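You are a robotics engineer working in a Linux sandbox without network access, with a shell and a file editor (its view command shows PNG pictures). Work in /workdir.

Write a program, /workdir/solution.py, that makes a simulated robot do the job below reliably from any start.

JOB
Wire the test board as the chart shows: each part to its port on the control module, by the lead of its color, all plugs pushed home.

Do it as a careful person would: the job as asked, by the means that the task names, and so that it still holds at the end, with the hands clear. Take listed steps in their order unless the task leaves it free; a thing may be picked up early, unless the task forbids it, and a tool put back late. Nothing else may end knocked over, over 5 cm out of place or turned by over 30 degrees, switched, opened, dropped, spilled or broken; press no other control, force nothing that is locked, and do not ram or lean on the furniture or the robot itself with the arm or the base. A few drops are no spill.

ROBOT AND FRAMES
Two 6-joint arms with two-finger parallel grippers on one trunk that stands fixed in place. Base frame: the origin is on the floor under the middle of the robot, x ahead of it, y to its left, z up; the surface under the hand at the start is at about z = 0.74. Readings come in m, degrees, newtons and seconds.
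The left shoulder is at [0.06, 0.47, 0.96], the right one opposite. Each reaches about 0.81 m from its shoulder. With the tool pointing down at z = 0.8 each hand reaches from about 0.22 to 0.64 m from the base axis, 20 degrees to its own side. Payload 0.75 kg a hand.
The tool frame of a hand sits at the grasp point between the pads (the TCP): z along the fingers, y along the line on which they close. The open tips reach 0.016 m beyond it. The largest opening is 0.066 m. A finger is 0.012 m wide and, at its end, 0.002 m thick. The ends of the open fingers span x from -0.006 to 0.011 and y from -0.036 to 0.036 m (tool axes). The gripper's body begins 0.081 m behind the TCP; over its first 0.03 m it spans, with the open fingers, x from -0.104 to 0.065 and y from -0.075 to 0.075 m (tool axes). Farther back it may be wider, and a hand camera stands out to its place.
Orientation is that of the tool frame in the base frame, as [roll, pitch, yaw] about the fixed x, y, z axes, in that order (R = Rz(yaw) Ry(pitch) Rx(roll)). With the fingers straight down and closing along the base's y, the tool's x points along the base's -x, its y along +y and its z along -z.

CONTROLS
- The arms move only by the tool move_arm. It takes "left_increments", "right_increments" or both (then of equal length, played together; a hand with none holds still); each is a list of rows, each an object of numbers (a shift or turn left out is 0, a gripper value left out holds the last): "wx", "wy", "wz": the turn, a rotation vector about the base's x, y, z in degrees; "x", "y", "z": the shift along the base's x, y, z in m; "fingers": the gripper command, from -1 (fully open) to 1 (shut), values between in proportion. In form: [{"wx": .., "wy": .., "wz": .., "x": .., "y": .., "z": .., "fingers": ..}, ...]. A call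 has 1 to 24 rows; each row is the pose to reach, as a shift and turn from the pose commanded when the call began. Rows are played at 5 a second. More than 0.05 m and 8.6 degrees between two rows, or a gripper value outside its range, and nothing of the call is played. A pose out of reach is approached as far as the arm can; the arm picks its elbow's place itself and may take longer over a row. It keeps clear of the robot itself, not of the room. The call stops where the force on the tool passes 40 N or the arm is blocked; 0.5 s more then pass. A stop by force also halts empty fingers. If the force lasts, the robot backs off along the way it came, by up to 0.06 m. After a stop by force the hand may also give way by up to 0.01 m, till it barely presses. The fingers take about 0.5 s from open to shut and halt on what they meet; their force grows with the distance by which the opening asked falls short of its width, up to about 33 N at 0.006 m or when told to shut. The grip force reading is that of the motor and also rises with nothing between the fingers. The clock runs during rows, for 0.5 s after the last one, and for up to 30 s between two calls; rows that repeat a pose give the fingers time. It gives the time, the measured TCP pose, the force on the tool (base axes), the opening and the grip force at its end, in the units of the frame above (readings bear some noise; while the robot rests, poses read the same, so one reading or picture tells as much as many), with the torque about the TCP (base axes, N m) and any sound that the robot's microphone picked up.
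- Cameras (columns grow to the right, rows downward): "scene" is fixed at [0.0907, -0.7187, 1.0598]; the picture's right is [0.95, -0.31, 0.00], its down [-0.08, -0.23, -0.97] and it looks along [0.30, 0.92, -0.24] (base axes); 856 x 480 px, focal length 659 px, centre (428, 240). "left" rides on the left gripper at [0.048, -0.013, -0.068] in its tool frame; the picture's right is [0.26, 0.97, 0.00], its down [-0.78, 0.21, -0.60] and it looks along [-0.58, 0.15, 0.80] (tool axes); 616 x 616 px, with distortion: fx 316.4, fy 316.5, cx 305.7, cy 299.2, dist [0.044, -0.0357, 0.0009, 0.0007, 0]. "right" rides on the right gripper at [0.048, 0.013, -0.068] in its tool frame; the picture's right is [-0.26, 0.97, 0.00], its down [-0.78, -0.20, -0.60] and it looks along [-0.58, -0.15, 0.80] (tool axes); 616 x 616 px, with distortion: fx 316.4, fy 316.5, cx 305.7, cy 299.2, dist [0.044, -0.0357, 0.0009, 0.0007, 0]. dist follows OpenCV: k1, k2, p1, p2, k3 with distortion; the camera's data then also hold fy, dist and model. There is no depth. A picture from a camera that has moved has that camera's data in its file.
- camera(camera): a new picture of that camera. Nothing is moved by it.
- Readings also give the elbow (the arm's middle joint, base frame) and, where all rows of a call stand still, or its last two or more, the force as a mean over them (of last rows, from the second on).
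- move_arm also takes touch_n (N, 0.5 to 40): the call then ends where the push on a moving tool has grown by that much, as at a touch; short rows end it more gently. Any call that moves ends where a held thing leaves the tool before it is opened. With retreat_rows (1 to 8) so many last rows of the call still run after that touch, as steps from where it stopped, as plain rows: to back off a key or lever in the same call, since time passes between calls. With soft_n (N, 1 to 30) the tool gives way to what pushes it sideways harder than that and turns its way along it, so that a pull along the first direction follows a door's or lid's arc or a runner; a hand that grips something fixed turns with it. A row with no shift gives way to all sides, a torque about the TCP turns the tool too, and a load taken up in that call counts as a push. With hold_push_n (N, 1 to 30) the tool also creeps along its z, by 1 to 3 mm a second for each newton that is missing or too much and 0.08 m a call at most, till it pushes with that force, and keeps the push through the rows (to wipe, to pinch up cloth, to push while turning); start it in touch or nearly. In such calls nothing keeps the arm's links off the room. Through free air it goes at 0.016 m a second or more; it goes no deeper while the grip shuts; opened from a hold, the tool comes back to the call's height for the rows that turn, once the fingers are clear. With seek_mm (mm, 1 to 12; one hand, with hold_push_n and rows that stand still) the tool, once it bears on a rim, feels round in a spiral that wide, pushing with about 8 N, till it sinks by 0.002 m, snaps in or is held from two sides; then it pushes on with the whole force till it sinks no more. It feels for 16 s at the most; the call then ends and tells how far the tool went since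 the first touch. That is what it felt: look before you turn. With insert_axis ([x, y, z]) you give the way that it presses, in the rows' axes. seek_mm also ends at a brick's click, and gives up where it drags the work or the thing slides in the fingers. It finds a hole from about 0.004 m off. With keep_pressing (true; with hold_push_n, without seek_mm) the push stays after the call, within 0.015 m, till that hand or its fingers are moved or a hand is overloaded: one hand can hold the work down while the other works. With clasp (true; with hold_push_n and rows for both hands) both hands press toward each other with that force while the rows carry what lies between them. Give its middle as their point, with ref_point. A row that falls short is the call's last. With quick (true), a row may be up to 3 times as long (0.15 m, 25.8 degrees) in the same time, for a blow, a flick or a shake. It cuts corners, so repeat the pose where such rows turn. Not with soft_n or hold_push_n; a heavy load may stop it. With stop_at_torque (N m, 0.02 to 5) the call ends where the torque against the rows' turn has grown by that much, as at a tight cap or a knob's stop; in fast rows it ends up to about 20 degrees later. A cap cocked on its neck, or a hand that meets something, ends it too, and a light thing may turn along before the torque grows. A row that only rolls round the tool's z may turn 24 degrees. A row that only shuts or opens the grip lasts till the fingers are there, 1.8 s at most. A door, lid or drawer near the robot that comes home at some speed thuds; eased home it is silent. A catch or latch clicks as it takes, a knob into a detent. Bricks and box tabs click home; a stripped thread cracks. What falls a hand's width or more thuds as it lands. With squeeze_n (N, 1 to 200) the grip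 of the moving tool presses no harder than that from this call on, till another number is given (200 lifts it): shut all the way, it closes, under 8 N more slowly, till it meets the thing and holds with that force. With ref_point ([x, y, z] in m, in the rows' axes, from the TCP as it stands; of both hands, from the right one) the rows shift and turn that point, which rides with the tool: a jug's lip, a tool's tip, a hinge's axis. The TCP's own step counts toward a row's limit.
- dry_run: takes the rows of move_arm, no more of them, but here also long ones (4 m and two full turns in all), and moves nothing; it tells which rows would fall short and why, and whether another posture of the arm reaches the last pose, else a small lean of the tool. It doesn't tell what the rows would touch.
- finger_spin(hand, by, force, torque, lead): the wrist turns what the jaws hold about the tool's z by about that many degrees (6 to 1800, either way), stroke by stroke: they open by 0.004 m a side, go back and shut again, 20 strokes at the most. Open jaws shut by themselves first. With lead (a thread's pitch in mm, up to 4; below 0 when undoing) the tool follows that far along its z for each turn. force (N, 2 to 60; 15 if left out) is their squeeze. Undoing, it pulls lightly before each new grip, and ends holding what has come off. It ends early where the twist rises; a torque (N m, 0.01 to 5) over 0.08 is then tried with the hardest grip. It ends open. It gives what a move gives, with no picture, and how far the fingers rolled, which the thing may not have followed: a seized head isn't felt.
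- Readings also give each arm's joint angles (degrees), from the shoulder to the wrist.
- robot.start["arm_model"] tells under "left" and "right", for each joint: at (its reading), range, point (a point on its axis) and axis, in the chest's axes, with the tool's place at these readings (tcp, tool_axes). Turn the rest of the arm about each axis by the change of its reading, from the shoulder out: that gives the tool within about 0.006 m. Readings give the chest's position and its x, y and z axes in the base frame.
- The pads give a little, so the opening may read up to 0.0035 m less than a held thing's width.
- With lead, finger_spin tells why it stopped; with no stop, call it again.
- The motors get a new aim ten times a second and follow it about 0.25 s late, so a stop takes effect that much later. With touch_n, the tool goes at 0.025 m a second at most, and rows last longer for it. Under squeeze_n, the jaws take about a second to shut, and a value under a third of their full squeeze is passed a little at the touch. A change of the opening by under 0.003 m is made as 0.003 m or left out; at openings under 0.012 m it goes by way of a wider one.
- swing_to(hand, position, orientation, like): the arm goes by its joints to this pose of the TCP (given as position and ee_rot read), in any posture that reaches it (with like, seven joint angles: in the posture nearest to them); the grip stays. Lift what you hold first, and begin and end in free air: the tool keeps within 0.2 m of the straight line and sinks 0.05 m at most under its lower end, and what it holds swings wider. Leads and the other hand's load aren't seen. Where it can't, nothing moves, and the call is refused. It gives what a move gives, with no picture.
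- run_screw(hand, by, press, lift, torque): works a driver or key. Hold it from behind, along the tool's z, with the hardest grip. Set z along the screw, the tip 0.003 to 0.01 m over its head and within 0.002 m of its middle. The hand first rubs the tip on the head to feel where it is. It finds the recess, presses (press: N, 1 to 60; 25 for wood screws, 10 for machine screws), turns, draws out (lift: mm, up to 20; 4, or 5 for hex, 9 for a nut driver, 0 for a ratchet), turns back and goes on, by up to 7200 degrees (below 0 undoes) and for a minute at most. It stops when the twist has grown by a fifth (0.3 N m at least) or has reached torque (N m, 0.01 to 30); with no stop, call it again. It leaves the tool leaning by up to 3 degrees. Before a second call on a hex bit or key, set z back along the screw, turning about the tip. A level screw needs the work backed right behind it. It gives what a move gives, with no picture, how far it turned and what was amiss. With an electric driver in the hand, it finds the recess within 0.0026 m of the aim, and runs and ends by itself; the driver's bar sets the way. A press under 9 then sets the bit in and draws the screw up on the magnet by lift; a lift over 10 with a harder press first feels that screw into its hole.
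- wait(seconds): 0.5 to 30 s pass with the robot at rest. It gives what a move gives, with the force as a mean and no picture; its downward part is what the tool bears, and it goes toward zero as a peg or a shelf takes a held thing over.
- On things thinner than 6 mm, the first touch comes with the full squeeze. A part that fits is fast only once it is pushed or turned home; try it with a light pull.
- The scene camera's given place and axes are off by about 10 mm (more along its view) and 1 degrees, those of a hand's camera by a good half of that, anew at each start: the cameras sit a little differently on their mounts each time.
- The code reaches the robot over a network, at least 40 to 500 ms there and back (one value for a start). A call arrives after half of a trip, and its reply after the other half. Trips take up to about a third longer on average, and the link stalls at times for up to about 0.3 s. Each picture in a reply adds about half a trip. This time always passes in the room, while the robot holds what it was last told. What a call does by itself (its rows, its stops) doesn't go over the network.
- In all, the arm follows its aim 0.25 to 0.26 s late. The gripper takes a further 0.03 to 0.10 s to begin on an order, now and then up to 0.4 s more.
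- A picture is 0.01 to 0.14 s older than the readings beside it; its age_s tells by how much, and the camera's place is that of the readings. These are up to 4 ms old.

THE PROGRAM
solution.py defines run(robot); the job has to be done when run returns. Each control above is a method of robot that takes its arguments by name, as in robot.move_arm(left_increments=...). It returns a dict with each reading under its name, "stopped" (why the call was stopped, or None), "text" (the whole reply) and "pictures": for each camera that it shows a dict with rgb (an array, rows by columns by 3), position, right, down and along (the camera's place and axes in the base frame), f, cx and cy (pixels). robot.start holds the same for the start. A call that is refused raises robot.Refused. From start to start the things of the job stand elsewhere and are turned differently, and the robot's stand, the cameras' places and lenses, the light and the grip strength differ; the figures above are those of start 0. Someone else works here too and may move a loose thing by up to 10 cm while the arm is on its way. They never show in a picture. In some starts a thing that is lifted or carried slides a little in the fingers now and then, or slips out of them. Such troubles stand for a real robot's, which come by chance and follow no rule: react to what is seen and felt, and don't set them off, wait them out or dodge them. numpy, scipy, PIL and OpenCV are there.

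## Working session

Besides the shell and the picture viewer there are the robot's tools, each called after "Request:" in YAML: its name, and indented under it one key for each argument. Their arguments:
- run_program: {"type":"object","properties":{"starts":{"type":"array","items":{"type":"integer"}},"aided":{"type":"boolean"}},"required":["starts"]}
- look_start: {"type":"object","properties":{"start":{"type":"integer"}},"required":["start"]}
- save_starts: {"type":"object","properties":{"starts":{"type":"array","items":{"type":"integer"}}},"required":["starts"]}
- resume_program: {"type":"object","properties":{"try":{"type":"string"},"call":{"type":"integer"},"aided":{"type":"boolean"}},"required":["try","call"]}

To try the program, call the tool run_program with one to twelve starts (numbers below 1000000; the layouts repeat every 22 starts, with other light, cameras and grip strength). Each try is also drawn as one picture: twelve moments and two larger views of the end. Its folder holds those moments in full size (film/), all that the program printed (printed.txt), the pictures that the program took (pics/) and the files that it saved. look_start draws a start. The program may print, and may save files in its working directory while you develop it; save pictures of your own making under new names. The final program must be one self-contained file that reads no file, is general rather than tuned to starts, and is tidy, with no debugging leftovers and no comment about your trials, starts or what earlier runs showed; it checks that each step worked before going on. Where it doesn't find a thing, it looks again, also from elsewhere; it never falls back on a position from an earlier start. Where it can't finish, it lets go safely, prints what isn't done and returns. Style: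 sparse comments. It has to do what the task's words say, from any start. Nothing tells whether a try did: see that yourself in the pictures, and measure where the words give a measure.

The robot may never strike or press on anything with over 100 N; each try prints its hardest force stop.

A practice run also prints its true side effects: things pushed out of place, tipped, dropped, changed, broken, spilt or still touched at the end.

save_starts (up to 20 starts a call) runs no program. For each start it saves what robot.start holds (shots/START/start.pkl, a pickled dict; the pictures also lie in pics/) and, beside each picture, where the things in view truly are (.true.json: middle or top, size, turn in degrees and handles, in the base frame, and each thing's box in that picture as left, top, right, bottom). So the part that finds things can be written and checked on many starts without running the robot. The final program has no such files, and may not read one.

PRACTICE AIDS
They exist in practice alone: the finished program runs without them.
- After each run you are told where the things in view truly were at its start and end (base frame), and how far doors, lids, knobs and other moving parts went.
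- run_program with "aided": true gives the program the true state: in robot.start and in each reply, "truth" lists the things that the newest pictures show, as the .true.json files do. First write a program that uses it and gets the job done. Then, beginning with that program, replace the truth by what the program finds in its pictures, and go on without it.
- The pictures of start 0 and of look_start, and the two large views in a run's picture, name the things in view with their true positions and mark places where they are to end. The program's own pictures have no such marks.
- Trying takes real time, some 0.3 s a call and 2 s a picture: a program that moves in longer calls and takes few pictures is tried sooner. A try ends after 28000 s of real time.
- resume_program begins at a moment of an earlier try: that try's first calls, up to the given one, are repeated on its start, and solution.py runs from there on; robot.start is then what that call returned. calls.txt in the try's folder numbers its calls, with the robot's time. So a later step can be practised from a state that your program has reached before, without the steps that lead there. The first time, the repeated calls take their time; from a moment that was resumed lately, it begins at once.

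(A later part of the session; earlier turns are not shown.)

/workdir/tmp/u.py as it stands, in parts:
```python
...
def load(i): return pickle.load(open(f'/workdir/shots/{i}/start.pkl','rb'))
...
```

```bash
cd /workdir && cat src/e_arm.py && cat src/g_plan.py
```

```text
# ---------------------------------------------------------------- one arm

DEAD_BAND = np.array([0.1, 0.85, 0.35, 0.15, 0.2, 0.15]) * DEG
DROOP = np.array([0, 2.3, 1.5, 3, 3, 0]) * DEG
STIFFNESS = np.array([78, 290, 250, 52, 120, 6])
LOWEST = np.array([-170, -95, 8, -130, 10, -172]) * DEG
HIGHEST = np.array([170, 70, 160, 130, 122, 172]) * DEG
FULL_OPENING = 0.066
ROW_KEYS = ("wx", "wy", "wz", "x", "y", "z")


class Failed(Exception):
    """A step did not work."""


def steps_between(A, B, shift_step, turn_step):
    g = gap(B, A)
    n = int(max(norm(g[3:]) / shift_step, norm(g[:3]) / turn_step)) + 1
    return [moved(A, g * (i + 1) / n) for i in range(n)]


class Arm:
    """Moves are given as true poses; `offsets` tells how far the joints are from their readings."""

    def __init__(self, robot, side):
        self.robot, self.side = robot, side
        self.offsets, self.slack, self.dead_band = np.zeros(6), np.zeros(6), DEAD_BAND
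        self.pressing, self.snapped = None, False
        self.take(robot.start)
        view = View(robot.start["pictures"][side])
        self.nominal = inv(view.T) @ forward(side, self.read)
        self.mount, self.gains = self.nominal, np.ones(3)

    def take(self, reply):
        R = Rotation.from_euler("xyz", reply[self.side + "_ee_rot"], degrees=True).as_matrix()
        self.read = inverse(self.side, pose(R, reply[self.side + "_position"]))
        self.opening = reply[self.side + "_opening"]
        self.reply = reply

    @property
    def joints(self):
        return self.read + self.offsets

    @property
    def tool(self):
        return forward(self.side, self.joints)

    def margin(self, q):
        """Degrees that are left to the nearest end of a joint's useful range."""
        read = q - self.offsets
        return float(np.minimum(read - LOWEST, HIGHEST - read).min() / DEG)

    def aim(self, read, slack, force=(0, 0, 0)):
        """The command under which the soft joints rest at these readings and push with this force."""
        J = jacobian(self.side, read)
        return forward(self.side, read + self.dead_band * slack + DROOP * J[5] + J[3:].T @ force / STIFFNESS)

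    def play(self, rows, opening=None, **options):
        rows = [dict(zip(ROW_KEYS, map(float, np.r_[row[:3] / DEG, row[3:]]))) for row in rows]
        if opening is not None:
            rows[0]["fingers"] = float(np.clip(1 - 2 * opening / FULL_OPENING, -1, 1))
        try:
            self.take(self.robot.move_arm(**{self.side + "_increments": rows}, **options))
        except self.robot.Refused as why:
            self.pressing = None
            raise Failed(str(why)) from why
        self.snapped |= "snap" in self.reply["text"]
        last_row_short = f"{len(rows)} (row" in self.reply["text"]
        return self.reply["stopped"] or last_row_short

    def follow(self, path, opening=None, rest=1, forces=None, **options):
        """Go through these joint angles, each joint led by its dead band. Tells whether it was stopped."""
        aims = [self.aim(self.read, self.slack) if self.pressing is None else self.pressing]
        slacks, before = [self.slack], self.joints
        for q, force in zip(path, np.zeros((len(path), 3)) if forces is None else forces):
            slack = np.where(np.abs(q - before) > 0.03 * DEG, np.sign(q - before), slacks[-1])
            more = steps_between(aims[-1], self.aim(q - self.offsets, slack, force), 0.048, 8.3 * DEG)
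            aims, slacks, before = aims + more, slacks + [slack] * len(more), q
        aims, slacks = aims + aims[-1:] * rest, slacks + slacks[-1:] * rest
        self.pressing = None if forces is None else aims[-1]
        for first in range(0, len(aims) - 1, 24):
            rows = [gap(T, aims[first]) for T in aims[first + 1:first + 25]]
            self.slack = slacks[first + len(rows)]
            if self.play(rows, opening, **options):
                self.pressing = None
                return True
        return False

    def press(self, poses, forces):
        """Go through these poses in touch with something, pushing on it with these forces."""
        return self.follow([inverse(self.side, T) for T in poses], forces=forces)

    def reach(self, target):
        """Go slowly to a pose at which the hand may touch something. Tells by how much it is missed."""
        for _ in range(2):
            poses = steps_between(self.tool, target, 0.008, 6 * DEG)
            self.pressing = None
            self.press(poses, np.zeros((len(poses), 3)))
            miss = gap(self.tool, target)[3:]
            note("   miss", miss / MM, self.reply[self.side + "_ft_force"])  #D
            if norm(miss) < 0.003 or miss[2] > 0.003:
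                break
        return miss

    def relax(self):
        if self.pressing is not None:
            rest = steps_between(self.pressing, self.aim(self.read, np.zeros(6)), 0.025, 3 * DEG)[:20]
            self.play([gap(T, self.pressing) for T in rest + rest[-1:]])
            self.pressing, self.slack = None, np.zeros(6)

    def feel_dead_band(self):
        short = []
        for way in (1, -1) * 4:
            q = self.joints + way * np.array([1, -1, 1.5, 1.5, -1.5, 1.5]) * DEG
            self.follow([q])
            short.append(self.slack * (q - self.joints))
        self.dead_band = np.clip(self.dead_band + np.median(short[1:], 0) / 2, 0.4 * DEAD_BAND, 1.5 * DEAD_BAND)
        note("dead band", self.side, (self.dead_band / DEG).round(2).tolist(), (np.array(short[1:]) / DEG / 2).std(0).round(2).tolist())  #D

    def line(self, A, B, step=0.03):
        return [inverse(self.side, T) for T in steps_between(A, B, step, 6 * DEG)]

    def sweep(self, a, b, step=0.04):
        """Evenly spaced joint angles from a to b."""
        fine = [a + (b - a) * s for s in np.linspace(0, 1, 13)]
        gaps = [gap(forward(self.side, q), forward(self.side, p)) for p, q in zip(fine, fine[1:])]
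        n = int(12 * max(max(norm(g[3:]) / step, norm(g[:3]) / (7.5 * DEG)) for g in gaps)) + 1
        return [a + (b - a) * (i + 1) / n for i in range(n)]

    def slide(self, target, step=0.03, **options):
        return self.follow(self.line(self.tool, target, step), **options)

    def glide(self, poses, step, **options):
        return self.follow([q for A, B in zip([self.tool] + poses, poses) for q in self.line(A, B, step)], **options)

    def travel(self, target, height, opening=None, step=0.035):
        """Rise to a height, cross over and come down on the target."""
        start, end = (shift(z=max(0, height - T[2, 3])) @ T for T in (self.tool, target))
        crossing = self.line(start, end, step)
        jumps = np.abs(np.diff([inverse(self.side, start)] + crossing, axis=0))
        if jumps.max() > 25 * DEG or min(map(self.margin, crossing)) < min(0, self.margin(crossing[-1])):
            crossing = []
            for q in self.sweep(inverse(self.side, start), inverse(self.side, end), step):
                T = forward(self.side, q)
                crossing.append(inverse(self.side, shift(z=height - T[2, 3]) @ T) if T[2, 3] < height - MM else q)
        rise = self.line(self.tool, start, step) if start[2, 3] > self.tool[2, 3] + MM else []
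        descent = self.line(end, target, 0.6 * step) if end[2, 3] > target[2, 3] + MM else []
        return self.follow(rise + crossing + descent, opening)

    def grip(self, opening):
        return self.play([np.zeros(6)] * 4, opening)

    def look(self):
        view = View(self.robot.camera(camera=self.side)["pictures"][self.side], self.gains)
        self.read = inverse(self.side, view.T @ self.nominal)
        view.T = self.tool @ inv(self.mount)
        for body in finger_bodies(self.opening):
            view.blocked |= view.hull(apply(self.mount, body), 4)
        return view


# ---------------------------------------------------------------- which hand can do what

PAD, FINGER_END = np.array([3.7, 0, 11.5]) * MM, np.array([4.8, 0, 16]) * MM
FINGER_TIPS = np.array([[x, y, 16] for x in (-0.3, 10) for y in (-17, 17)]) * MM
HAND_POINTS = np.array([[x, s * y, z] for s in (1, -1) for x, y, z in (
    (-8, 28, -8), (14, 28, -8), (-22, 45, -46), (22, 45, -46), (-28, 75, -81), (28, 75, -81),
    (-104, 30, -81), (66, 34, -57))]) * MM
HAND_SPHERES = np.array([[x, s * y, z, radius] for s in (1, -1) for x, y, z, radius in (
    (4, 11, 10, 37), (-15, 58, -91, 45), (12, 63, -90, 40),
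    (86, 7, -102, 0), (-111, 23, -171, 0), (0, 0, -205, 12))]) * MM
TRAIL = np.array([-0.14, 0, 0])  # About here, behind a plug that is moved, its cable stays put.
CABLE_LENGTH = 0.354
TRUNK_FRONT = 0.154
OBSTACLES = np.r_[BOARD_BODIES, np.array([[[27, PLATE_ENDS[0], -38], [120, PLATE_ENDS[1], 30]],
                                          [[125, -500, -38], [400, 500, 300]],
                                          [[-35, 430, -38], [120, 700, 95]]]) * MM]
SOCKET_TILTS = range(10, 41, 5)
TABLE_TILTS = range(-20, 41, 5)


def grasp(tilt, back=None, lift=0):
    """The tool in a plug's frame. A strongly tilted hand is for far sockets and grips farther back."""
    back = np.interp(tilt, (25, 40), (15.5, 18.5)) if back is None else back
    return shift(-back * MM, 0, (0.5 + lift) * MM) @ tilted(tilt * DEG) @ pose(p=-PAD)


def backed(T, distance):
    return T @ shift(z=-distance)


def finger_space(opening, height):
    """Points in and between the ends of the open fingers."""
    half = opening / MM / 2 + 2.5
    return np.array([[x, y, 16 - up] for up in np.arange(0, height, 2.5) for y in np.linspace(-half, half, 15)
                     for x in np.arange(-0.3 - 0.35 * up, 11 + 0.2 * up, 2.5)]) * MM


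def needed_space(grip, opening):
    """Points (plug's frame) that must be free: between the open fingers, and over the plug ahead of them."""
    ahead = np.mgrid[apply(grip, PAD)[0] / MM:11:2.5, -5:6:2.5, 10:40:2.5].reshape(3, -1).T
    X = np.r_[apply(grip, finger_space(opening, 42)) / MM, ahead]
    return X[(np.abs(X[:, 1]) > BODY[1, 1] + 1) | (X[:, 2] > BODY[1, 2] + 1)] * MM


def around_cable(slant):
    return (0.016 + 0.010 * abs(np.sin(slant * DEG))) / np.cos(slant * DEG)


class Planner:
    def __init__(self, survey, seated):
        self.survey, self.seated = survey, seated

    def clearance(self, T):
        """Millimetres between the hand at this pose and what stands on the bench."""
        X = apply(inv(self.survey.board) @ T, HAND_POINTS)
        outside = np.maximum(OBSTACLES[:, :1] - X, X - OBSTACLES[:, 1:]).max(2)
        return float(min(outside.min(), X[:, 2].min() + SOCKET_HEIGHT) / MM)

    def in_plate(self, X):
        """Which of these points lie in the plate that the sockets stand on."""
        x, y, z = apply(inv(self.survey.board), X).T / MM
        return (x > PLATE_FRONT) & (PLATE_ENDS[0] < y) & (y < PLATE_ENDS[1]) & (z < PLATE_TOP)

    def under_plugs(self, X):
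        """Which of these points a finger can't come down on for a plug that is home."""
        x, y, _ = apply(inv(self.survey.board), X).T / MM
        return (x > BOOT_END - 10) & np.any([np.abs(y - SOCKETS[name]) < 18 for name in self.seated], 0)

    def ease(self, arm, *poses):
        """How comfortably the arm goes through these poses, close to each other; below 0 it doesn't."""
        ease, rolls = 8.0, []
        for T in poses:
            q = inverse(arm.side, T)
            from_shoulder = norm((T[:3, 3] - SHOULDER[arm.side])[:2]) - 0.2
            spheres = apply(forward(arm.side, q - arm.offsets), HAND_SPHERES[:, :3])
            from_trunk = np.min(spheres[:, 0] - HAND_SPHERES[:, 3]) - TRUNK_FRONT
            ease = min(ease, arm.margin(q), self.clearance(T), from_shoulder / MM, from_trunk / MM)
            rolls.append(q[5])
        return ease - 40 * bool(np.any(np.abs(np.diff(rolls)) > np.pi))

    def ease_above(self, arm, *poses):
        return self.ease(arm, backed(poses[0], 0.05), *poses, *(backed(T, 0.05) for T in poses[1:][-1:]))

    def ways_in(self, name):
        """The arms and tilts that serve a socket, with how well they do."""
        socket = self.survey.socket(name)
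        ways = {(arm, tilt): min(self.ease(arm, socket @ shift(x, 0, z) @ grasp(tilt))
                                 for x, z in ((0, 0), (-0.035, 0.035)))
                for arm in self.survey.arms for tilt in SOCKET_TILTS}
        enough = min(4.0, max(ways.values()) - 0.8)
        return {way: ease - 0.05 * abs(way[1] - 22) for way, ease in ways.items() if ease >= enough}

    def skew(self, arm, socket, held):
        """The slight turn of the plug that keeps the shoulder short of its stop at a far socket."""
        for angle in np.arange(0, 3.6, 0.5) * DEG * (-1 if arm.side == "left" else 1):
            q = inverse(arm.side, socket @ shift(-3 * MM) @ turn("z", angle) @ inv(held))
            if q[1] - arm.offsets[1] < HIGHEST[1] - 1 * DEG:
                break
        return turn("z", angle)

    def grasps(self, plug, name, sideways):
        """The arms and tilts with which a plug can be taken up, and what each is worth."""
        ways = self.ways_in(name)
        inserting = {arm for arm, _ in ways}
        options = {}
        for arm, tilt in itertools.product(self.survey.arms, TABLE_TILTS):
            ease = self.ease_above(arm, plug @ grasp(tilt))
            if ease > 1:
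                worth = 30 + ways[arm, tilt] if (arm, tilt) in ways else 18 * (arm in inserting) - 0.1 * abs(tilt - 20)
                options[arm, tilt] = (-0.3 * abs(tilt - 15) if sideways else worth) + min(ease, 5)
        return options

    def lookout(self, arm, place):
        """The steepest pose from which the hand's camera has a place on the table in plain view."""
        for tilt, yaw in itertools.product((-10, 0, 10, 20, 30), (0, 20, -20)):
            T = backed(stance(place[0] - 0.02, place[1], self.survey.table, yaw, tilt), 0.23)
            if self.ease(arm, T) > 2:
                return T, tilt
        return None, np.inf

    def cable_grip(self, plug, place, angle, pull):
        """The cost, arm, pose and opening for taking a plug's cable where it runs at this angle."""
        options, slants, tilts = [], range(-60, 61, 15), (0, -12, 12, -24, -33)
        for arm, flip, slant, tilt in itertools.product(self.survey.arms, (0, 180), slants, tilts):
            yaw, opening = wrap(angle + (flip + slant) * DEG), around_cable(slant)
            T = flat(*place, yaw) @ tilted(tilt * DEG) @ pose(p=-FINGER_END)
            tips = apply(T, FINGER_TIPS * [1, (opening + 0.012) / 0.034, 1])
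            raised = self.in_plate(tips).any()
            if not self.under_plugs(tips).any():
                options.append(((slant / 20) ** 2 + abs(tilt) / 8 + abs(yaw) + 25 * raised, arm,
                                shift(z=raised * (SOCKET_HEIGHT + PLATE_TOP * MM)) @ T, opening))
        for cost, arm, T, opening in sorted(options, key=lambda option: option[0]):
            if self.ease_above(arm, T, pose(p=pull) @ T) > 1:
                X = apply(inv(plug) @ T, finger_space(opening + 0.008, 22)) / MM
                if not np.any(np.all((X > BODY[0] - [9, 4, 9]) & (X < BODY[1] + [14, 4, 4]), 1)):
                    return cost, arm, T, opening
        return np.inf, None, None, None

    def tug(self, plug, cable, anchor, room, shortest):
        """How to pull a cable, given as rows of length, x, y and angle, so that its plug comes to lie free."""
        def free(places, enough):
            return np.minimum(room[tuple(Map.cell(places).T)], enough)

        middle, to_board = apply(plug, MIDDLE), inv(self.survey.board)
        angles, lengths = (grid.ravel() for grid in np.meshgrid(np.arange(0, 360, 20) * DEG, (0.04, 0.06, 0.08, 0.11)))
        pulls = np.c_[np.cos(angles), np.sin(angles), 0 * angles] * lengths[:, None]
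        choices = []
        for length, x, y, angle in cable:
            place = np.array([x, y, self.survey.table])
            ends = place + pulls
            taut = np.minimum(1, norm(middle - place) / np.linalg.norm(middle - ends, axis=1, keepdims=True))
            trailing = ends + (middle - ends) * taut
            lands = trailing + np.exp(-(length / 0.06) ** 2) * (middle + pulls - trailing)
            x, y, _ = apply(to_board, lands).T
            astray = np.max([0.285 - lands[:, 0], 0.25 - ends[:, 0], x + 0.075, np.abs(y - 0.02) - 0.3, 0 * x], 0)
            if anchor is not None:
                reach = max(norm(place - anchor), 0.31 - length)
                astray += 3 * np.maximum(np.linalg.norm(ends - anchor, axis=1) - reach, 0)
            crossing = np.mean([free(start + s * (end - start), 10) for start, end in ((place, ends), (middle, lands))
                                for s in (0.25, 0.5, 0.75, 1)], 0)
            backward = np.maximum((ends - trailing)[:, 0] / norm(middle - place) - 0.2, 0) * min(1, length / 0.08) ** 2
            worth = (free(lands, 36) + 5 * free(place, 16) + 2 * crossing - 800 * astray - 50 * lengths - 60 * length
                     - 40 * np.maximum(-np.cos(angles - angle) - 0.2, 0) - 40 * backward - 15 * (lengths < shortest))
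            choices.append((worth.max(), place, angle, pulls[worth.argmax()]))
        best, best_worth = None, -np.inf
        for worth, place, angle, pull in sorted(choices, key=lambda choice: -choice[0]):
            if worth < best_worth:
                break
            cost, *grip = self.cable_grip(plug, place, angle, pull)
            if worth - cost > best_worth:
                best, best_worth = (*grip, angle, pull), worth - cost
        return best

    def swing(self, plug, cable, anchor):
        """How to swing a lead about its anchor, so that a plug that hangs over the table's edge comes to lie on it."""
        options = []
        for (length, x, y, angle), way in itertools.product(cable, (-118, -108, 108, 118)):
            place, line = np.array([x, y, self.survey.table]), flat(*anchor[:2], self.survey.table, way * DEG)
            reach = min(cable[-1][0] - length + norm(cable[-1][1:3] - anchor[:2]), CABLE_LENGTH - length) - 0.015
            pull = apply(line, [reach, 0, 0]) - place
            if abs(apply(inv(self.survey.board) @ line, [CABLE_LENGTH, 0, 0])[1] - 0.05) < 0.32:
                options.append((length + norm(pull) / 4, place, angle, pull))
        for _, place, angle, pull in sorted(options, key=lambda option: option[0]):
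            cost, *grip = self.cable_grip(plug, place, angle, pull)
            if cost < np.inf:
                return (*grip, angle, pull)
        return None

    def stretch(self, arm, plug, held, anchor, bend):
        """The cost and the hand's poses for turning a plug out of its cable's bend and drawing the lead taut."""
        x, y, _ = apply(plug, [BOOT_END * MM, 0, 0]) - anchor
        start = np.array([np.hypot(x, y), np.arctan2(y, x), bend])

        def path(length, angle, kink):
            end = np.array([max(start[0], length - 0.03), start[1] + wrap(angle - start[1]), kink])
            from_boot = shift(-BOOT_END * MM) @ inv(held)
            return [flat(*anchor[:2], self.survey.table + 0.055, a) @ shift(r) @ turn("z", b) @ from_boot
                    for r, a, b in [*np.linspace(start, end, 7), (length, *end[1:])]]

        options, kinks = [], [*np.arange(-100, 101, 20) * DEG, 0.7 * bend, bend]
        for short, angle, kink in itertools.product((0, 0.04, 0.09), np.arange(0, 360, 5) * DEG, kinks):
            boot = apply(flat(*anchor, angle), [CABLE_LENGTH - short, 0, 0])
            x, y, _ = apply(inv(self.survey.board), boot)
            if boot[0] > 0.25 and x < -0.09 and abs(y - 0.02) < 0.3 and (short or abs(kink) < 90 * DEG):
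                options.append((200 * short + 6 * abs(kink) + 25 * abs(x + 0.18), CABLE_LENGTH - short, angle, kink))
        for cost, *end in sorted(options):
            if self.ease(arm, path(*end)[-1]) > 1 and self.ease(arm, *path(*end)) > 0:
                return cost, path(*end)
        return 50, []

    def spot(self, plug, anchor, room, turns, worth):
        """A free place on the table near a plug, within its lead's reach of the anchor, by `worth`."""
        middle, board, trail = apply(plug, MIDDLE), self.survey.board, apply(plug, TRAIL)
        farthest = 1.0 if anchor is None else np.clip(norm((middle - anchor)[:2]) - 0.01, 0.3, 0.345)
        spots = []
        for x, y, change in itertools.product(np.arange(-0.26, -0.079, 0.015), np.arange(-0.29, 0.33, 0.015), turns):
            place = apply(board, [x, y, 0.008 - SOCKET_HEIGHT])
            way = norm((place - middle)[:2])
            if place[0] < 0.275 or way > 0.3 or (anchor is not None and norm((place - anchor)[:2]) > farthest):
                continue
            spot = lying(place, heading(plug) + change * DEG)
            free = room[tuple(Map.cell(apply(spot, [[0.005, 0, 0], [-0.014, 0, 0], [-0.035, 0, 0]])).T)].min()
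            x, y, _ = apply(inv(spot), trail)
            kink = 2 * np.arctan2(abs(y), -x) + 100 * max(0, 0.11 - np.hypot(x, y))
            over_edge = max(0, -0.3 - apply(inv(board) @ spot, [0.05, 0, 0])[0])
            spots.append((0.5 * min(free, 28) + min(free, 14) - 40 * way - kink - 300 * over_edge, spot))
        best, best_worth = None, -np.inf
        for value, spot in sorted(spots, key=lambda s: -s[0]):
            if value < best_worth:
                break
            value += worth(spot)
            if value > best_worth:
                best, best_worth = spot, value
        return best
```

```bash
cd /workdir && cat tmp/state.py tmp/t1.py tmp/mkoff.py tmp/hooks.py tmp/ed.py; grep -n "def seated_plug" -A30 src/d_plugs.py
```

```text
_S={'state': [0.02586486545365394, -0.002366416991431613, 0.014684919159183693, -0.05672378559054857, 0.030702033274370388, 0.02094569689494387, 0.028560013228470498, 0.004393914977495537, 0.01758855934683652, -0.030772854074126804, -0.044075818495319566, 0.007443208918157505, 0.5412516133667366, 0.07437793955082164, 0.7727907571103654, 0.018292981581298915], 'cov': [[1.197036323892615e-05, 2.5983697211167878e-06, -2.9407784794767955e-06, -4.036648408756035e-06, 1.1279459067344277e-06, 7.893628272879636e-06, -1.0547839818469614e-06, 9.268222377379125e-06, -1.305189968350132e-05, -8.326118328151875e-07, -1.6180184227055108e-07, -4.335628074025043e-06, 2.6687209853527784e-06, 2.1164243529199316e-06, -9.443554082426424e-07, 2.316347043618118e-06], [2.598369721116807e-06, 2.950136610824212e-05, -2.9020242970995798e-05, 1.7114309790476162e-06, 3.5076591919623427e-06, 6.571101842958444e-06, -7.83249159452453e-06, 9.26321234267955e-06, -2.2125486538468074e-06, -1.4003252391145206e-07, -4.848334734794026e-06, -1.7185044027268657e-06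, 4.589304006466819e-06, -2.951512517876157e-06, -4.41004792814548e-06, -5.789429517337175e-06], [-2.940778479476767e-06, -2.9020242970995232e-05, 5.1472707936081824e-05, -1.4468321014539181e-06, -2.0640214257456085e-05, -1.2667156076706361e-05, 1.0769901234171187e-05, 1.93253497551287e-06, -1.0952569628625223e-06, 2.9769190043004373e-08, -7.302108903093521e-07, -5.912318634176607e-07, -5.7307844260413906e-06, 5.483366279041634e-06, -7.215053709641224e-07, 1.1312256696462358e-05], [-4.036648408756023e-06, 1.7114309790477429e-06, -1.446832101454299e-06, 1.0035431708829878e-05, -1.1388516374542958e-06, -2.1826582814445373e-06, -7.58157794035603e-07, 1.671653318361623e-07, -1.114556486260095e-06, 2.2156596958961305e-07, 5.493338187253651e-07, 9.400587864018128e-07, 6.498459848673805e-07, -3.165145892420238e-07, 2.183176711665679e-07, -1.8264611352327917e-06], [1.1279459067343758e-06, 3.5076591919615575e-06, -2.0640214257455245e-05, -1.1388516374546483e-06, 2.259520699346187e-05, 4.227930593536022e-06, -1.0963978721493765e-06, -7.334874611126136e-06, 1.7233691893058704e-06, 2.25703488259553e-07, 3.947940152392086e-06, 2.1162514995115197e-06, 3.9786787507528945e-07, -1.2686620702137736e-06, 3.476607297405188e-06, -3.454182276879917e-06], [7.893628272879633e-06, 6.571101842958591e-06, -1.2667156076706742e-05, -2.1826582814445297e-06, 4.22793059353634e-06, 2.5738906388078643e-05, -4.556001909984005e-06, 1.5458041053906358e-06, -4.687986507650664e-06, 9.623143629726648e-07, 1.8018298525025427e-06, 3.989250356768648e-06, 3.481934048707271e-06, -1.965713826566665e-06, 4.475714959070385e-07, -9.030606257811309e-06], [-1.0547839818469735e-06, -7.832491594524637e-06, 1.0769901234171523e-05, -7.581577940356268e-07, -1.096397872149671e-06, -4.556001909984029e-06, 1.0472597177616753e-05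, -7.215767729211943e-07, 1.2145510691970659e-06, -5.0548559288293705e-06, -1.3739342938374277e-06, 5.946248321504989e-06, -2.375023370100777e-06, 1.95726704064109e-06, 3.8944782200442344e-07, 3.194052943696205e-06], [9.268222377379135e-06, 9.263212342679822e-06, 1.9325349755122953e-06, 1.6716533183623662e-07, -7.334874611125761e-06, 1.5458041053907046e-06, -7.215767729212379e-07, 3.2286638560155364e-05, -3.536590020810838e-05, -1.0604407345246808e-06, 3.5269697194027652e-06, -6.337225235746887e-06, 3.6433932425667688e-06, 4.113764515208131e-06, -5.479597872494484e-06, 6.217893781984594e-06], [-1.3051899683501306e-05, -2.2125486538468743e-06, -1.0952569628621426e-06, -1.1145564862600772e-06, 1.7233691893054577e-06, -4.687986507650685e-06, 1.2145510691969956e-06, -3.536590020810824e-05, 6.120024090275443e-05, 1.1545805098887414e-08, -1.931562741075851e-05, 7.562470100837533e-06, -5.005639283207282e-06, -6.026708641569502e-06, 1.4175012689643783e-06, -7.017085712493517e-06], [-8.326118328151906e-07, -1.4003252391146567e-07, 2.9769190042964404e-08, 2.2156596958960993e-07, 2.25703488259618e-07, 9.62314362972682e-07, -5.0548559288293485e-06, -1.0604407345247109e-06, 1.1545805098895316e-08, 1.158497838226232e-05, 2.8415408185491788e-06, -2.3361269327221526e-06, -3.760213971892651e-07, -4.336016414450028e-07, 8.05432209832403e-08, -1.9946309557555852e-06], [-1.6180184227057347e-07, -4.848334734794183e-06, -7.302108903091864e-07, 5.49333818725302e-07, 3.947940152392085e-06, 1.801829852502522e-06, -1.373934293837345e-06, 3.5269697194026767e-06, -1.9315627410758408e-05, 2.8415408185491605e-06, 2.1658437848810534e-05, 1.5348941223476333e-06, -1.4225989892735947e-07, -8.119603425044162e-09, 2.832935360162789e-06, -1.7619060779504617e-06], [-4.3356280740250735e-06, -1.7185044027268206e-06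, -5.912318634177806e-07, 9.40058786401767e-07, 2.116251499511657e-06, 3.989250356768567e-06, 5.946248321505052e-06, -6.337225235746992e-06, 7.562470100837739e-06, -2.3361269327222267e-06, 1.53489412234754e-06, 2.4822917155003108e-05, -1.8272444710259371e-06, -2.2697450824101913e-06, 1.1726488362502848e-06, -8.918793751703066e-06], [2.6687209853527835e-06, 4.589304006466907e-06, -5.73078442604165e-06, 6.498459848673889e-07, 3.978678750755186e-07, 3.481934048707272e-06, -2.3750233701007715e-06, 3.6433932425667277e-06, -5.005639283207312e-06, -3.760213971892572e-07, -1.4225989892730902e-07, -1.827244471025904e-06, 2.095000641889833e-06, -1.167290948833929e-07, -4.043219840460606e-07, -9.041336199647195e-07], [2.116424352919931e-06, -2.9515125178761984e-06, 5.483366279041737e-06, -3.1651458924202764e-07, -1.2686620702138592e-06, -1.965713826566658e-06, 1.957267040641091e-06, 4.113764515208152e-06, -6.026708641569509e-06, -4.336016414450017e-07, -8.119603425049727e-09, -2.269745082410185e-06, -1.1672909488339314e-07, 2.182140653725377e-06, -3.3483020788981457e-07, 3.7657082704510602e-06], [-9.44355408242652e-07, -4.41004792814561e-06, -7.215053709639162e-07, 2.18317671166522e-07, 3.4766072974051e-06, 4.4757149590700537e-07, 3.8944782200446913e-07, -5.47959787249452e-06, 1.4175012689644469e-06, 8.054322098322306e-08, 2.8329353601627675e-06, 1.1726488362502827e-06, -4.0432198404609125e-07, -3.3483020788980483e-07, 2.5715511774964196e-06, -9.488251846162356e-07], [2.3163470436181247e-06, -5.789429517337314e-06, 1.1312256696462824e-05, -1.8264611352327678e-06, -3.454182276880379e-06, -9.030606257811251e-06, 3.1940529436961503e-06, 6.217893781984734e-06, -7.017085712493594e-06, -1.9946309557555594e-06, -1.7619060779504929e-06, -8.918793751703114e-06, -9.041336199646925e-07, 3.765708270451057e-06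, -9.488251846162926e-07, 1.1711535669338739e-05]], 'arms': {'left': {'mount': [[0.2567782428873394, 0.9664589707116034, 0.004689553364524632, 0.004905398650447768], [-0.7740086232838951, 0.208547084644551, -0.5978451008149418, 2.872064337362595e-05], [-0.57877075346104, 0.14988385976257299, 0.8015979313351634, 0.07886074931289158], [0.0, 0.0, 0.0, 1.0]], 'gains': [1.3422819375991821, 1.3157894611358643, 1.3793103694915771], 'nominal': [[0.2552806875045714, 0.9668663686031045, -0.0010935499252552223, -0.0007284859007745045], [-0.775662154653927, 0.20412176361381065, -0.597229041036029, -0.0009456508468138614], [-0.5772174567914771, 0.15330926548461848, 0.8020699948830812, 0.08332463652946986], [0.0, 0.0, 0.0, 1.0]], 'slack': [0.0, 0.0, 0.0, 0.0, 0.0, 0.0], 'dead_band': [0.0017453292519943296, 0.014835298641951801, 0.006108652381980153, 0.002617993877991494, 0.003490658503988659, 0.002617993877991494]}, 'right': {'mount': [[-0.25363984238009907, 0.9672690099902841, 0.007582392090567591, 0.007404769232235764], [-0.778126192271095, -0.19937322021067222, -0.5956256777242847, -0.00569307765517968], [-0.5746185336891645, -0.15697446090126702, 0.8032263437946189, 0.08977400819400116], [0.0, 0.0, 0.0, 1.0]], 'gains': [1.2658227682113647, 1.2345678806304932, 1.2903225421905518], 'nominal': [[-0.25582153553790077, 0.9667235627643984, -0.0009461242727825476, 0.00015515680912071839], [-0.7759156889689572, -0.2059121239783228, -0.5962843623729909, -0.0008841171599649478], [-0.5766369616724714, -0.15180826853253018, 0.8027727349868681, 0.08335768868683979], [0.0, 0.0, 0.0, 1.0]], 'slack': [0.0, 0.0, 0.0, 0.0, 0.0, 0.0], 'dead_band': [0.0017453292519943296, 0.014835298641951801, 0.006108652381980153, 0.002617993877991494, 0.003490658503988659, 0.002617993877991494]}}}

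def restore(robot):
    robot.start=dict(robot.start,pictures={s:dict(rgb=np.zeros((4,4,3)),f=1,cx=0,cy=0,right=[1,0,0],down=[0,1,0],along=[0,0,1],position=[0,0,0]) for s in ('left','right')})
    b=Bench(robot); b.survey.state=np.array(_S['state']); b.survey.cov=np.array(_S['cov']); b.parked={'left'}
    b.wiring={'green':('wash motor','port 2'),'blue':('inlet valve','port 1'),'white':('sensor','port 4'),'red':('heater','port 3'),'yellow':('door switch','port 5')}
    b.seated.update({n:c for c,ns in b.wiring.items() for n in ns if n!='port 5'})
    for i,(s,a) in enumerate(b.arms.items()):
        for k,v in _S['arms'][s].items(): setattr(a,k,np.array(v))
        a.offsets=b.survey.state[6*i:6*i+6]
    return b
def run(robot):
    b=restore(robot); e=Errand(b,'yellow','port 5'); e.arm=b.arms['right']
    note('ways',{(a.side,t):round(v,1) for (a,t),v in b.planner.ways_in('port 5').items()})
    e.held=inv(grasp(40)); e.look_at_held(); e.look_at_held()
    try: note('insert',e.insert())
    except Failed as why: note('failed',why, e.arm.reply['text'])
    e.let_go()
    b.seated['port 5']='yellow'
    for _ in range(3):
        if not e.inspect(): break
    print(e.home)
import pickle,sys
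D=pickle.load(open('/workdir/tmp/offstates.pkl','rb'))[sys.argv[1]]
open('/workdir/tmp/state.py','w').write('_S=%r\n'%D+'''
def restore(robot):
    robot.start=dict(robot.start,pictures={s:dict(rgb=np.zeros((4,4,3)),f=1,cx=0,cy=0,right=[1,0,0],down=[0,1,0],along=[0,0,1],position=[0,0,0]) for s in ('left','right')})
    b=Bench(robot); b.survey.state=np.array(_S['state']); b.survey.cov=np.array(_S['cov']); b.parked={'left'}
    b.wiring={'green':('wash motor','port 2'),'blue':('inlet valve','port 1'),'white':('sensor','port 4'),'red':('heater','port 3'),'yellow':('door switch','port 5')}
    b.seated.update({n:c for c,ns in b.wiring.items() for n in ns if n!='port 5'})
    for i,(s,a) in enumerate(b.arms.items()):
        for k,v in _S['arms'][s].items(): setattr(a,k,np.array(v))
        a.offsets=b.survey.state[6*i:6*i+6]
    return b
''')

# ---- development hooks
import pickle as _pk, traceback as _tb, sys as _sys
np.set_printoptions(suppress=True,precision=1,linewidth=200,floatmode='maxprec')
LOG=[]; U=np.array([57.3,57.3,57.3,1e3,1e3,1e3]); _JOB=[]; _OUT=[]
def note(*a): _OUT.append(' '.join(map(str,a)))
def show(P):
    m=apply(P,MIDDLE)*1e3; e=Rotation.from_matrix(P[:3,:3]).as_euler('xyz',degrees=True)
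    return '(%.0f %.0f %.0f | r%.0f p%.0f h%.0f)'%(*m,*e)
class Spy:
    def __init__(s,robot): s.r=robot; s.start=robot.start; s.Refused=robot.Refused; s.n=0; s.np=0
    def __getattr__(s,name):
        def call(**kw):
            r=getattr(s.r,name)(**kw); s.n+=1
            e={k:v for k,v in r.items() if k!='pictures'}
            if name=='camera':
                p=dict(r['pictures'][kw['camera']]); p['png']=cv2.imencode('.jpg',p.pop('rgb'),[1,97,cv2.IMWRITE_JPEG_SAMPLING_FACTOR,cv2.IMWRITE_JPEG_SAMPLING_FACTOR_444])[1]; e['pic']=p
                if _JOB and kw['camera']!='scene':
                    j=_JOB[0]; a=j.arms[kw['camera']]
                    e['ctx']=dict(state=j.survey.state.copy(),mount=a.mount,gains=a.gains,opening=a.opening,seated=dict(j.seated),nominal=a.nominal,side=a.side,caller=[f.name for f in _tb.extract_stack()[-6:-1]])
                note(f'      [call {s.n} pic {s.np} {kw["camera"]}]'); s.np+=1
            else:
                extra=[l for l in r['text'].split('\n') if l.startswith(('heard','stopped')) or 'reach' in l or 'since' in l or 'left the' in l]
                if extra: note(f'      [call {s.n}]',' | '.join(x[:150] for x in extra))
            LOG.append((name,kw,e)); return r
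        return call
_init=Bench.__init__
def _new(s,robot): _init(s,robot); _JOB[:]=[s]
Bench.__init__=_new
STATES={}
def checkpoint(b):
    import zlib
    STATES[len(LOG)]=zlib.compress(_pk.dumps(dict(state=b.survey.state.tolist(),cov=b.survey.cov.tolist(),seated=dict(b.seated),parked=set(b.parked),last_seen={c:[P.tolist() for P in v] for c,v in b.last_seen.items()},clutter={c:np.packbits(m).tobytes() for c,m in b.clutter.items()},arms={s:{k:np.array(getattr(a,k)).tolist() for k in ('mount','gains','nominal','slack','dead_band')} for s,a in b.arms.items()})))
    note('  checkpoint',len(LOG))
_run=run
def run(robot):
    spy=Spy(robot)
    try: _run(spy)
    except Exception: note(_tb.format_exc()); print(_tb.format_exc())
    finally:
        _pk.dump(LOG,open('log.pkl','wb')); _pk.dump(STATES,open('states.pkl','wb')); open('trace.txt','w').write('\n'.join(_OUT)+'\n')

def sub(f,old,new):
    s=open(f).read(); assert s.count(old)==1,(f,old[:50],s.count(old)); open(f,'w').write(s.replace(old,new))
def between(f,a,b,new):
    s=open(f).read(); i=s.index(a); j=s.index(b,i) if b else len(s); open(f,'w').write(s[:i]+new+s[j:])
A,B,C,D,E,F,G,H,I,J=['/workdir/src/'+n+'.py' for n in 'a_geom b_edges c_models d_plugs e_arm f_room g_plan h_bench i_errand j_job'.split()]
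162:def seated_plug(view, colour, socket):
163-    """Fit of a plug that sticks in a socket (camera frame); None if there is none."""
164-    def model(T):
165-        edges = plug_edges(T)
166-        return edges[edges[:, 12] != WHITE]
167-
168-    images = plug_images(view, colour)
169-    fits = [Fit(view, images, model, socket @ shift(-out * MM),
170-                [1 * DEG, 2 * DEG, 1.5 * DEG, 3 * MM, 0.5 * MM, 0.5 * MM], (4, 3, 2, 2), 1.2)
171-            for out in (0, 3, 6)]
172-    fit = max(fits, key=merit)
173-    return fit if fit.share > 0.5 and fit.count > 30 else None
174-
175-
176-class Map:
177-    """The bench from above, a pixel to the millimetre."""
178-
179-    LOW, SIZE = np.array([0.10, -0.45]), (560, 1120)
180-
181-    @classmethod
182-    def of(cls, view, image, z):
183-        X = np.dstack([*(np.indices(cls.SIZE) * MM + cls.LOW[:, None, None]), np.full(cls.SIZE, z)])
184-        X = apply(inv(view.T), X[::4, ::4])
185-        u = np.where(X[..., 2:] > 0.02, view.pixels(X), -999).astype(np.float32)
186-        u = cv2.warpAffine(u, np.float32([[4, 0, 0], [0, 4, 0]]), cls.SIZE[::-1], borderMode=cv2.BORDER_REPLICATE)
187-        return cv2.remap(image, u, None, cv2.INTER_LINEAR)
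188-
189-    @classmethod
190-    def place(cls, cell):
191-        return cls.LOW + np.asarray(cell) * MM
192-
```

```bash
cd /workdir && sed -n 1,120p src/a_geom.py | grep -n "def forward" -B12 -A50; python3 - <<'E'
import pickle,glob
f=sorted(glob.glob('shots/*/start.pkl'))[0]
s=pickle.load(open(f,'rb'))
for j in s['arm_model']['right']['joints'] if isinstance(s['arm_model']['right'],dict) and 'joints' in s['arm_model']['right'] else [s['arm_model']['right']]: print(j)
E
ls runs | tail -30; sed -n 370,400p runs/035_start150/calls.txt | cut -c1-260
```

```text
85-
86-
87-def about(point, T):
88-    return pose(p=point) @ T @ pose(p=-np.asarray(point))
89-
90-
91-# ---------------------------------------------------------------- arm kinematics
92-
93-SHOULDER = {"left": np.array([0.06, 0.47, 0.96]), "right": np.array([0.06, -0.47, 0.96])}
94-UPPER, FORE, HAND = 0.3059, 0.3, 0.2
95-
96-
97:def forward(side, q):
98-    return (pose(p=SHOULDER[side]) @ turn("z", q[0]) @ turn("y", q[1]) @ shift(z=UPPER)
99-            @ turn("y", q[2] - np.pi / 2) @ shift(FORE) @ turn("x", q[3]) @ turn("y", q[4])
100-            @ turn("x", q[5]) @ shift(HAND) @ turn("y", np.pi / 2))
101-
102-
103-def inverse(side, T):
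104-    d = T[:3, 3] - HAND * T[:3, 2] - SHOULDER[side]
105-    reach = np.clip(norm(d), 0.05, UPPER + FORE - 1e-5)
106-    lean = np.arctan2(np.hypot(d[0], d[1]), d[2]) - np.arccos(
107-        (UPPER ** 2 + reach ** 2 - FORE ** 2) / (2 * UPPER * reach))
108-    bend = np.arccos((reach ** 2 - UPPER ** 2 - FORE ** 2) / (2 * UPPER * FORE))
109-    yaw = np.arctan2(d[1], d[0])
110-    M = inv(turn("z", yaw) @ turn("y", lean + bend - np.pi / 2)) @ T @ turn("y", -np.pi / 2)
111-    roll, pitch = np.arctan2(M[1, 0], -M[2, 0]), np.arccos(np.clip(M[0, 0], -1, 1))
112-    N = inv(turn("x", roll) @ turn("y", pitch)) @ M
113-    return np.array([yaw, lean, bend, roll, pitch, np.arctan2(N[2, 1], N[1, 1])])
114-
115-
116-def jacobian(side, q):
117-    T = forward(side, q)
118-    return np.array([gap(forward(side, q + 1e-5 * e), T) / 1e-5 for e in np.eye(6)]).T
119-
120-
{'at': [54.24, 27.0, 0.01, 62.77, 0.01, 91.27, 53.95], 'range': [[-175.0, 175.0], [-104.0, 70.0], [0.0, 0.0], [2.0, 178.0], [-175.0, 175.0], [-105.0, 126.0], [-175.0, 175.0]], 'point': [[0.06, -0.47, -0.0481], [0.06, -0.47, 0.0], [0.06, -0.47, 0.0], [0.1706, -0.3164, 0.2403], [0.2875, -0.1541, 0.2411], [0.3459, -0.073, 0.2414], [0.3448, -0.0745, 0.1367]], 'axis': [[0.0, 0.0, 1.0], [-0.8114, 0.5844, 0.0], [0.0, 0.0, 0.0], [-0.8114, 0.5844, 0.0], [0.5844, 0.8114, 0.004], [-0.8114, 0.5844, 0.0001], [-0.0107, -0.0147, -0.9998]], 'slides': [False, False, False, False, False, False, False], 'tcp': [0.3439, -0.0759, 0.0417], 'tool_axes': [[-0.9999, -0.0041, 0.01], [-0.0042, 0.9999, -0.0147], [-0.0099, -0.0147, -0.9998]]}
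033_start129
033_start130
033_start131
033_start132
033_start133
034_start134
034_start135
034_start136
034_start137
034_start138
034_start139
034_start140
034_start141
034_start142
034_start143
034_start146
034_start147
035_start148
035_start149
035_start150
035_start151
035_start152
035_start153
035_start154
035_start155
035_start156
035_start157
035_start158
035_start159
037_start150
370 780.0 s camera
371 784.4 s move_arm
372 784.7 s camera
373 786.7 s move_arm
374 787.0 s camera
375 788.7 s move_arm
376 789.0 s camera
377 790.8 s move_arm
378 793.2 s move_arm
379 797.0 s move_arm
380 799.6 s move_arm
381 802.2 s move_arm
382 804.8 s move_arm
383 807.2 s move_arm
384 809.5 s move_arm
385 811.9 s move_arm
386 813.7 s move_arm
387 814.0 s camera
388 815.9 s move_arm
389 817.6 s move_arm
390 819.2 s move_arm
391 821.4 s move_arm
392 821.7 s camera
393 825.8 s move_arm
394 829.0 s move_arm
395 829.3 s camera
396 833.3 s move_arm
397 836.3 s move_arm
398 836.5 s camera
399 838.4 s move_arm
400 838.7 s camera
```

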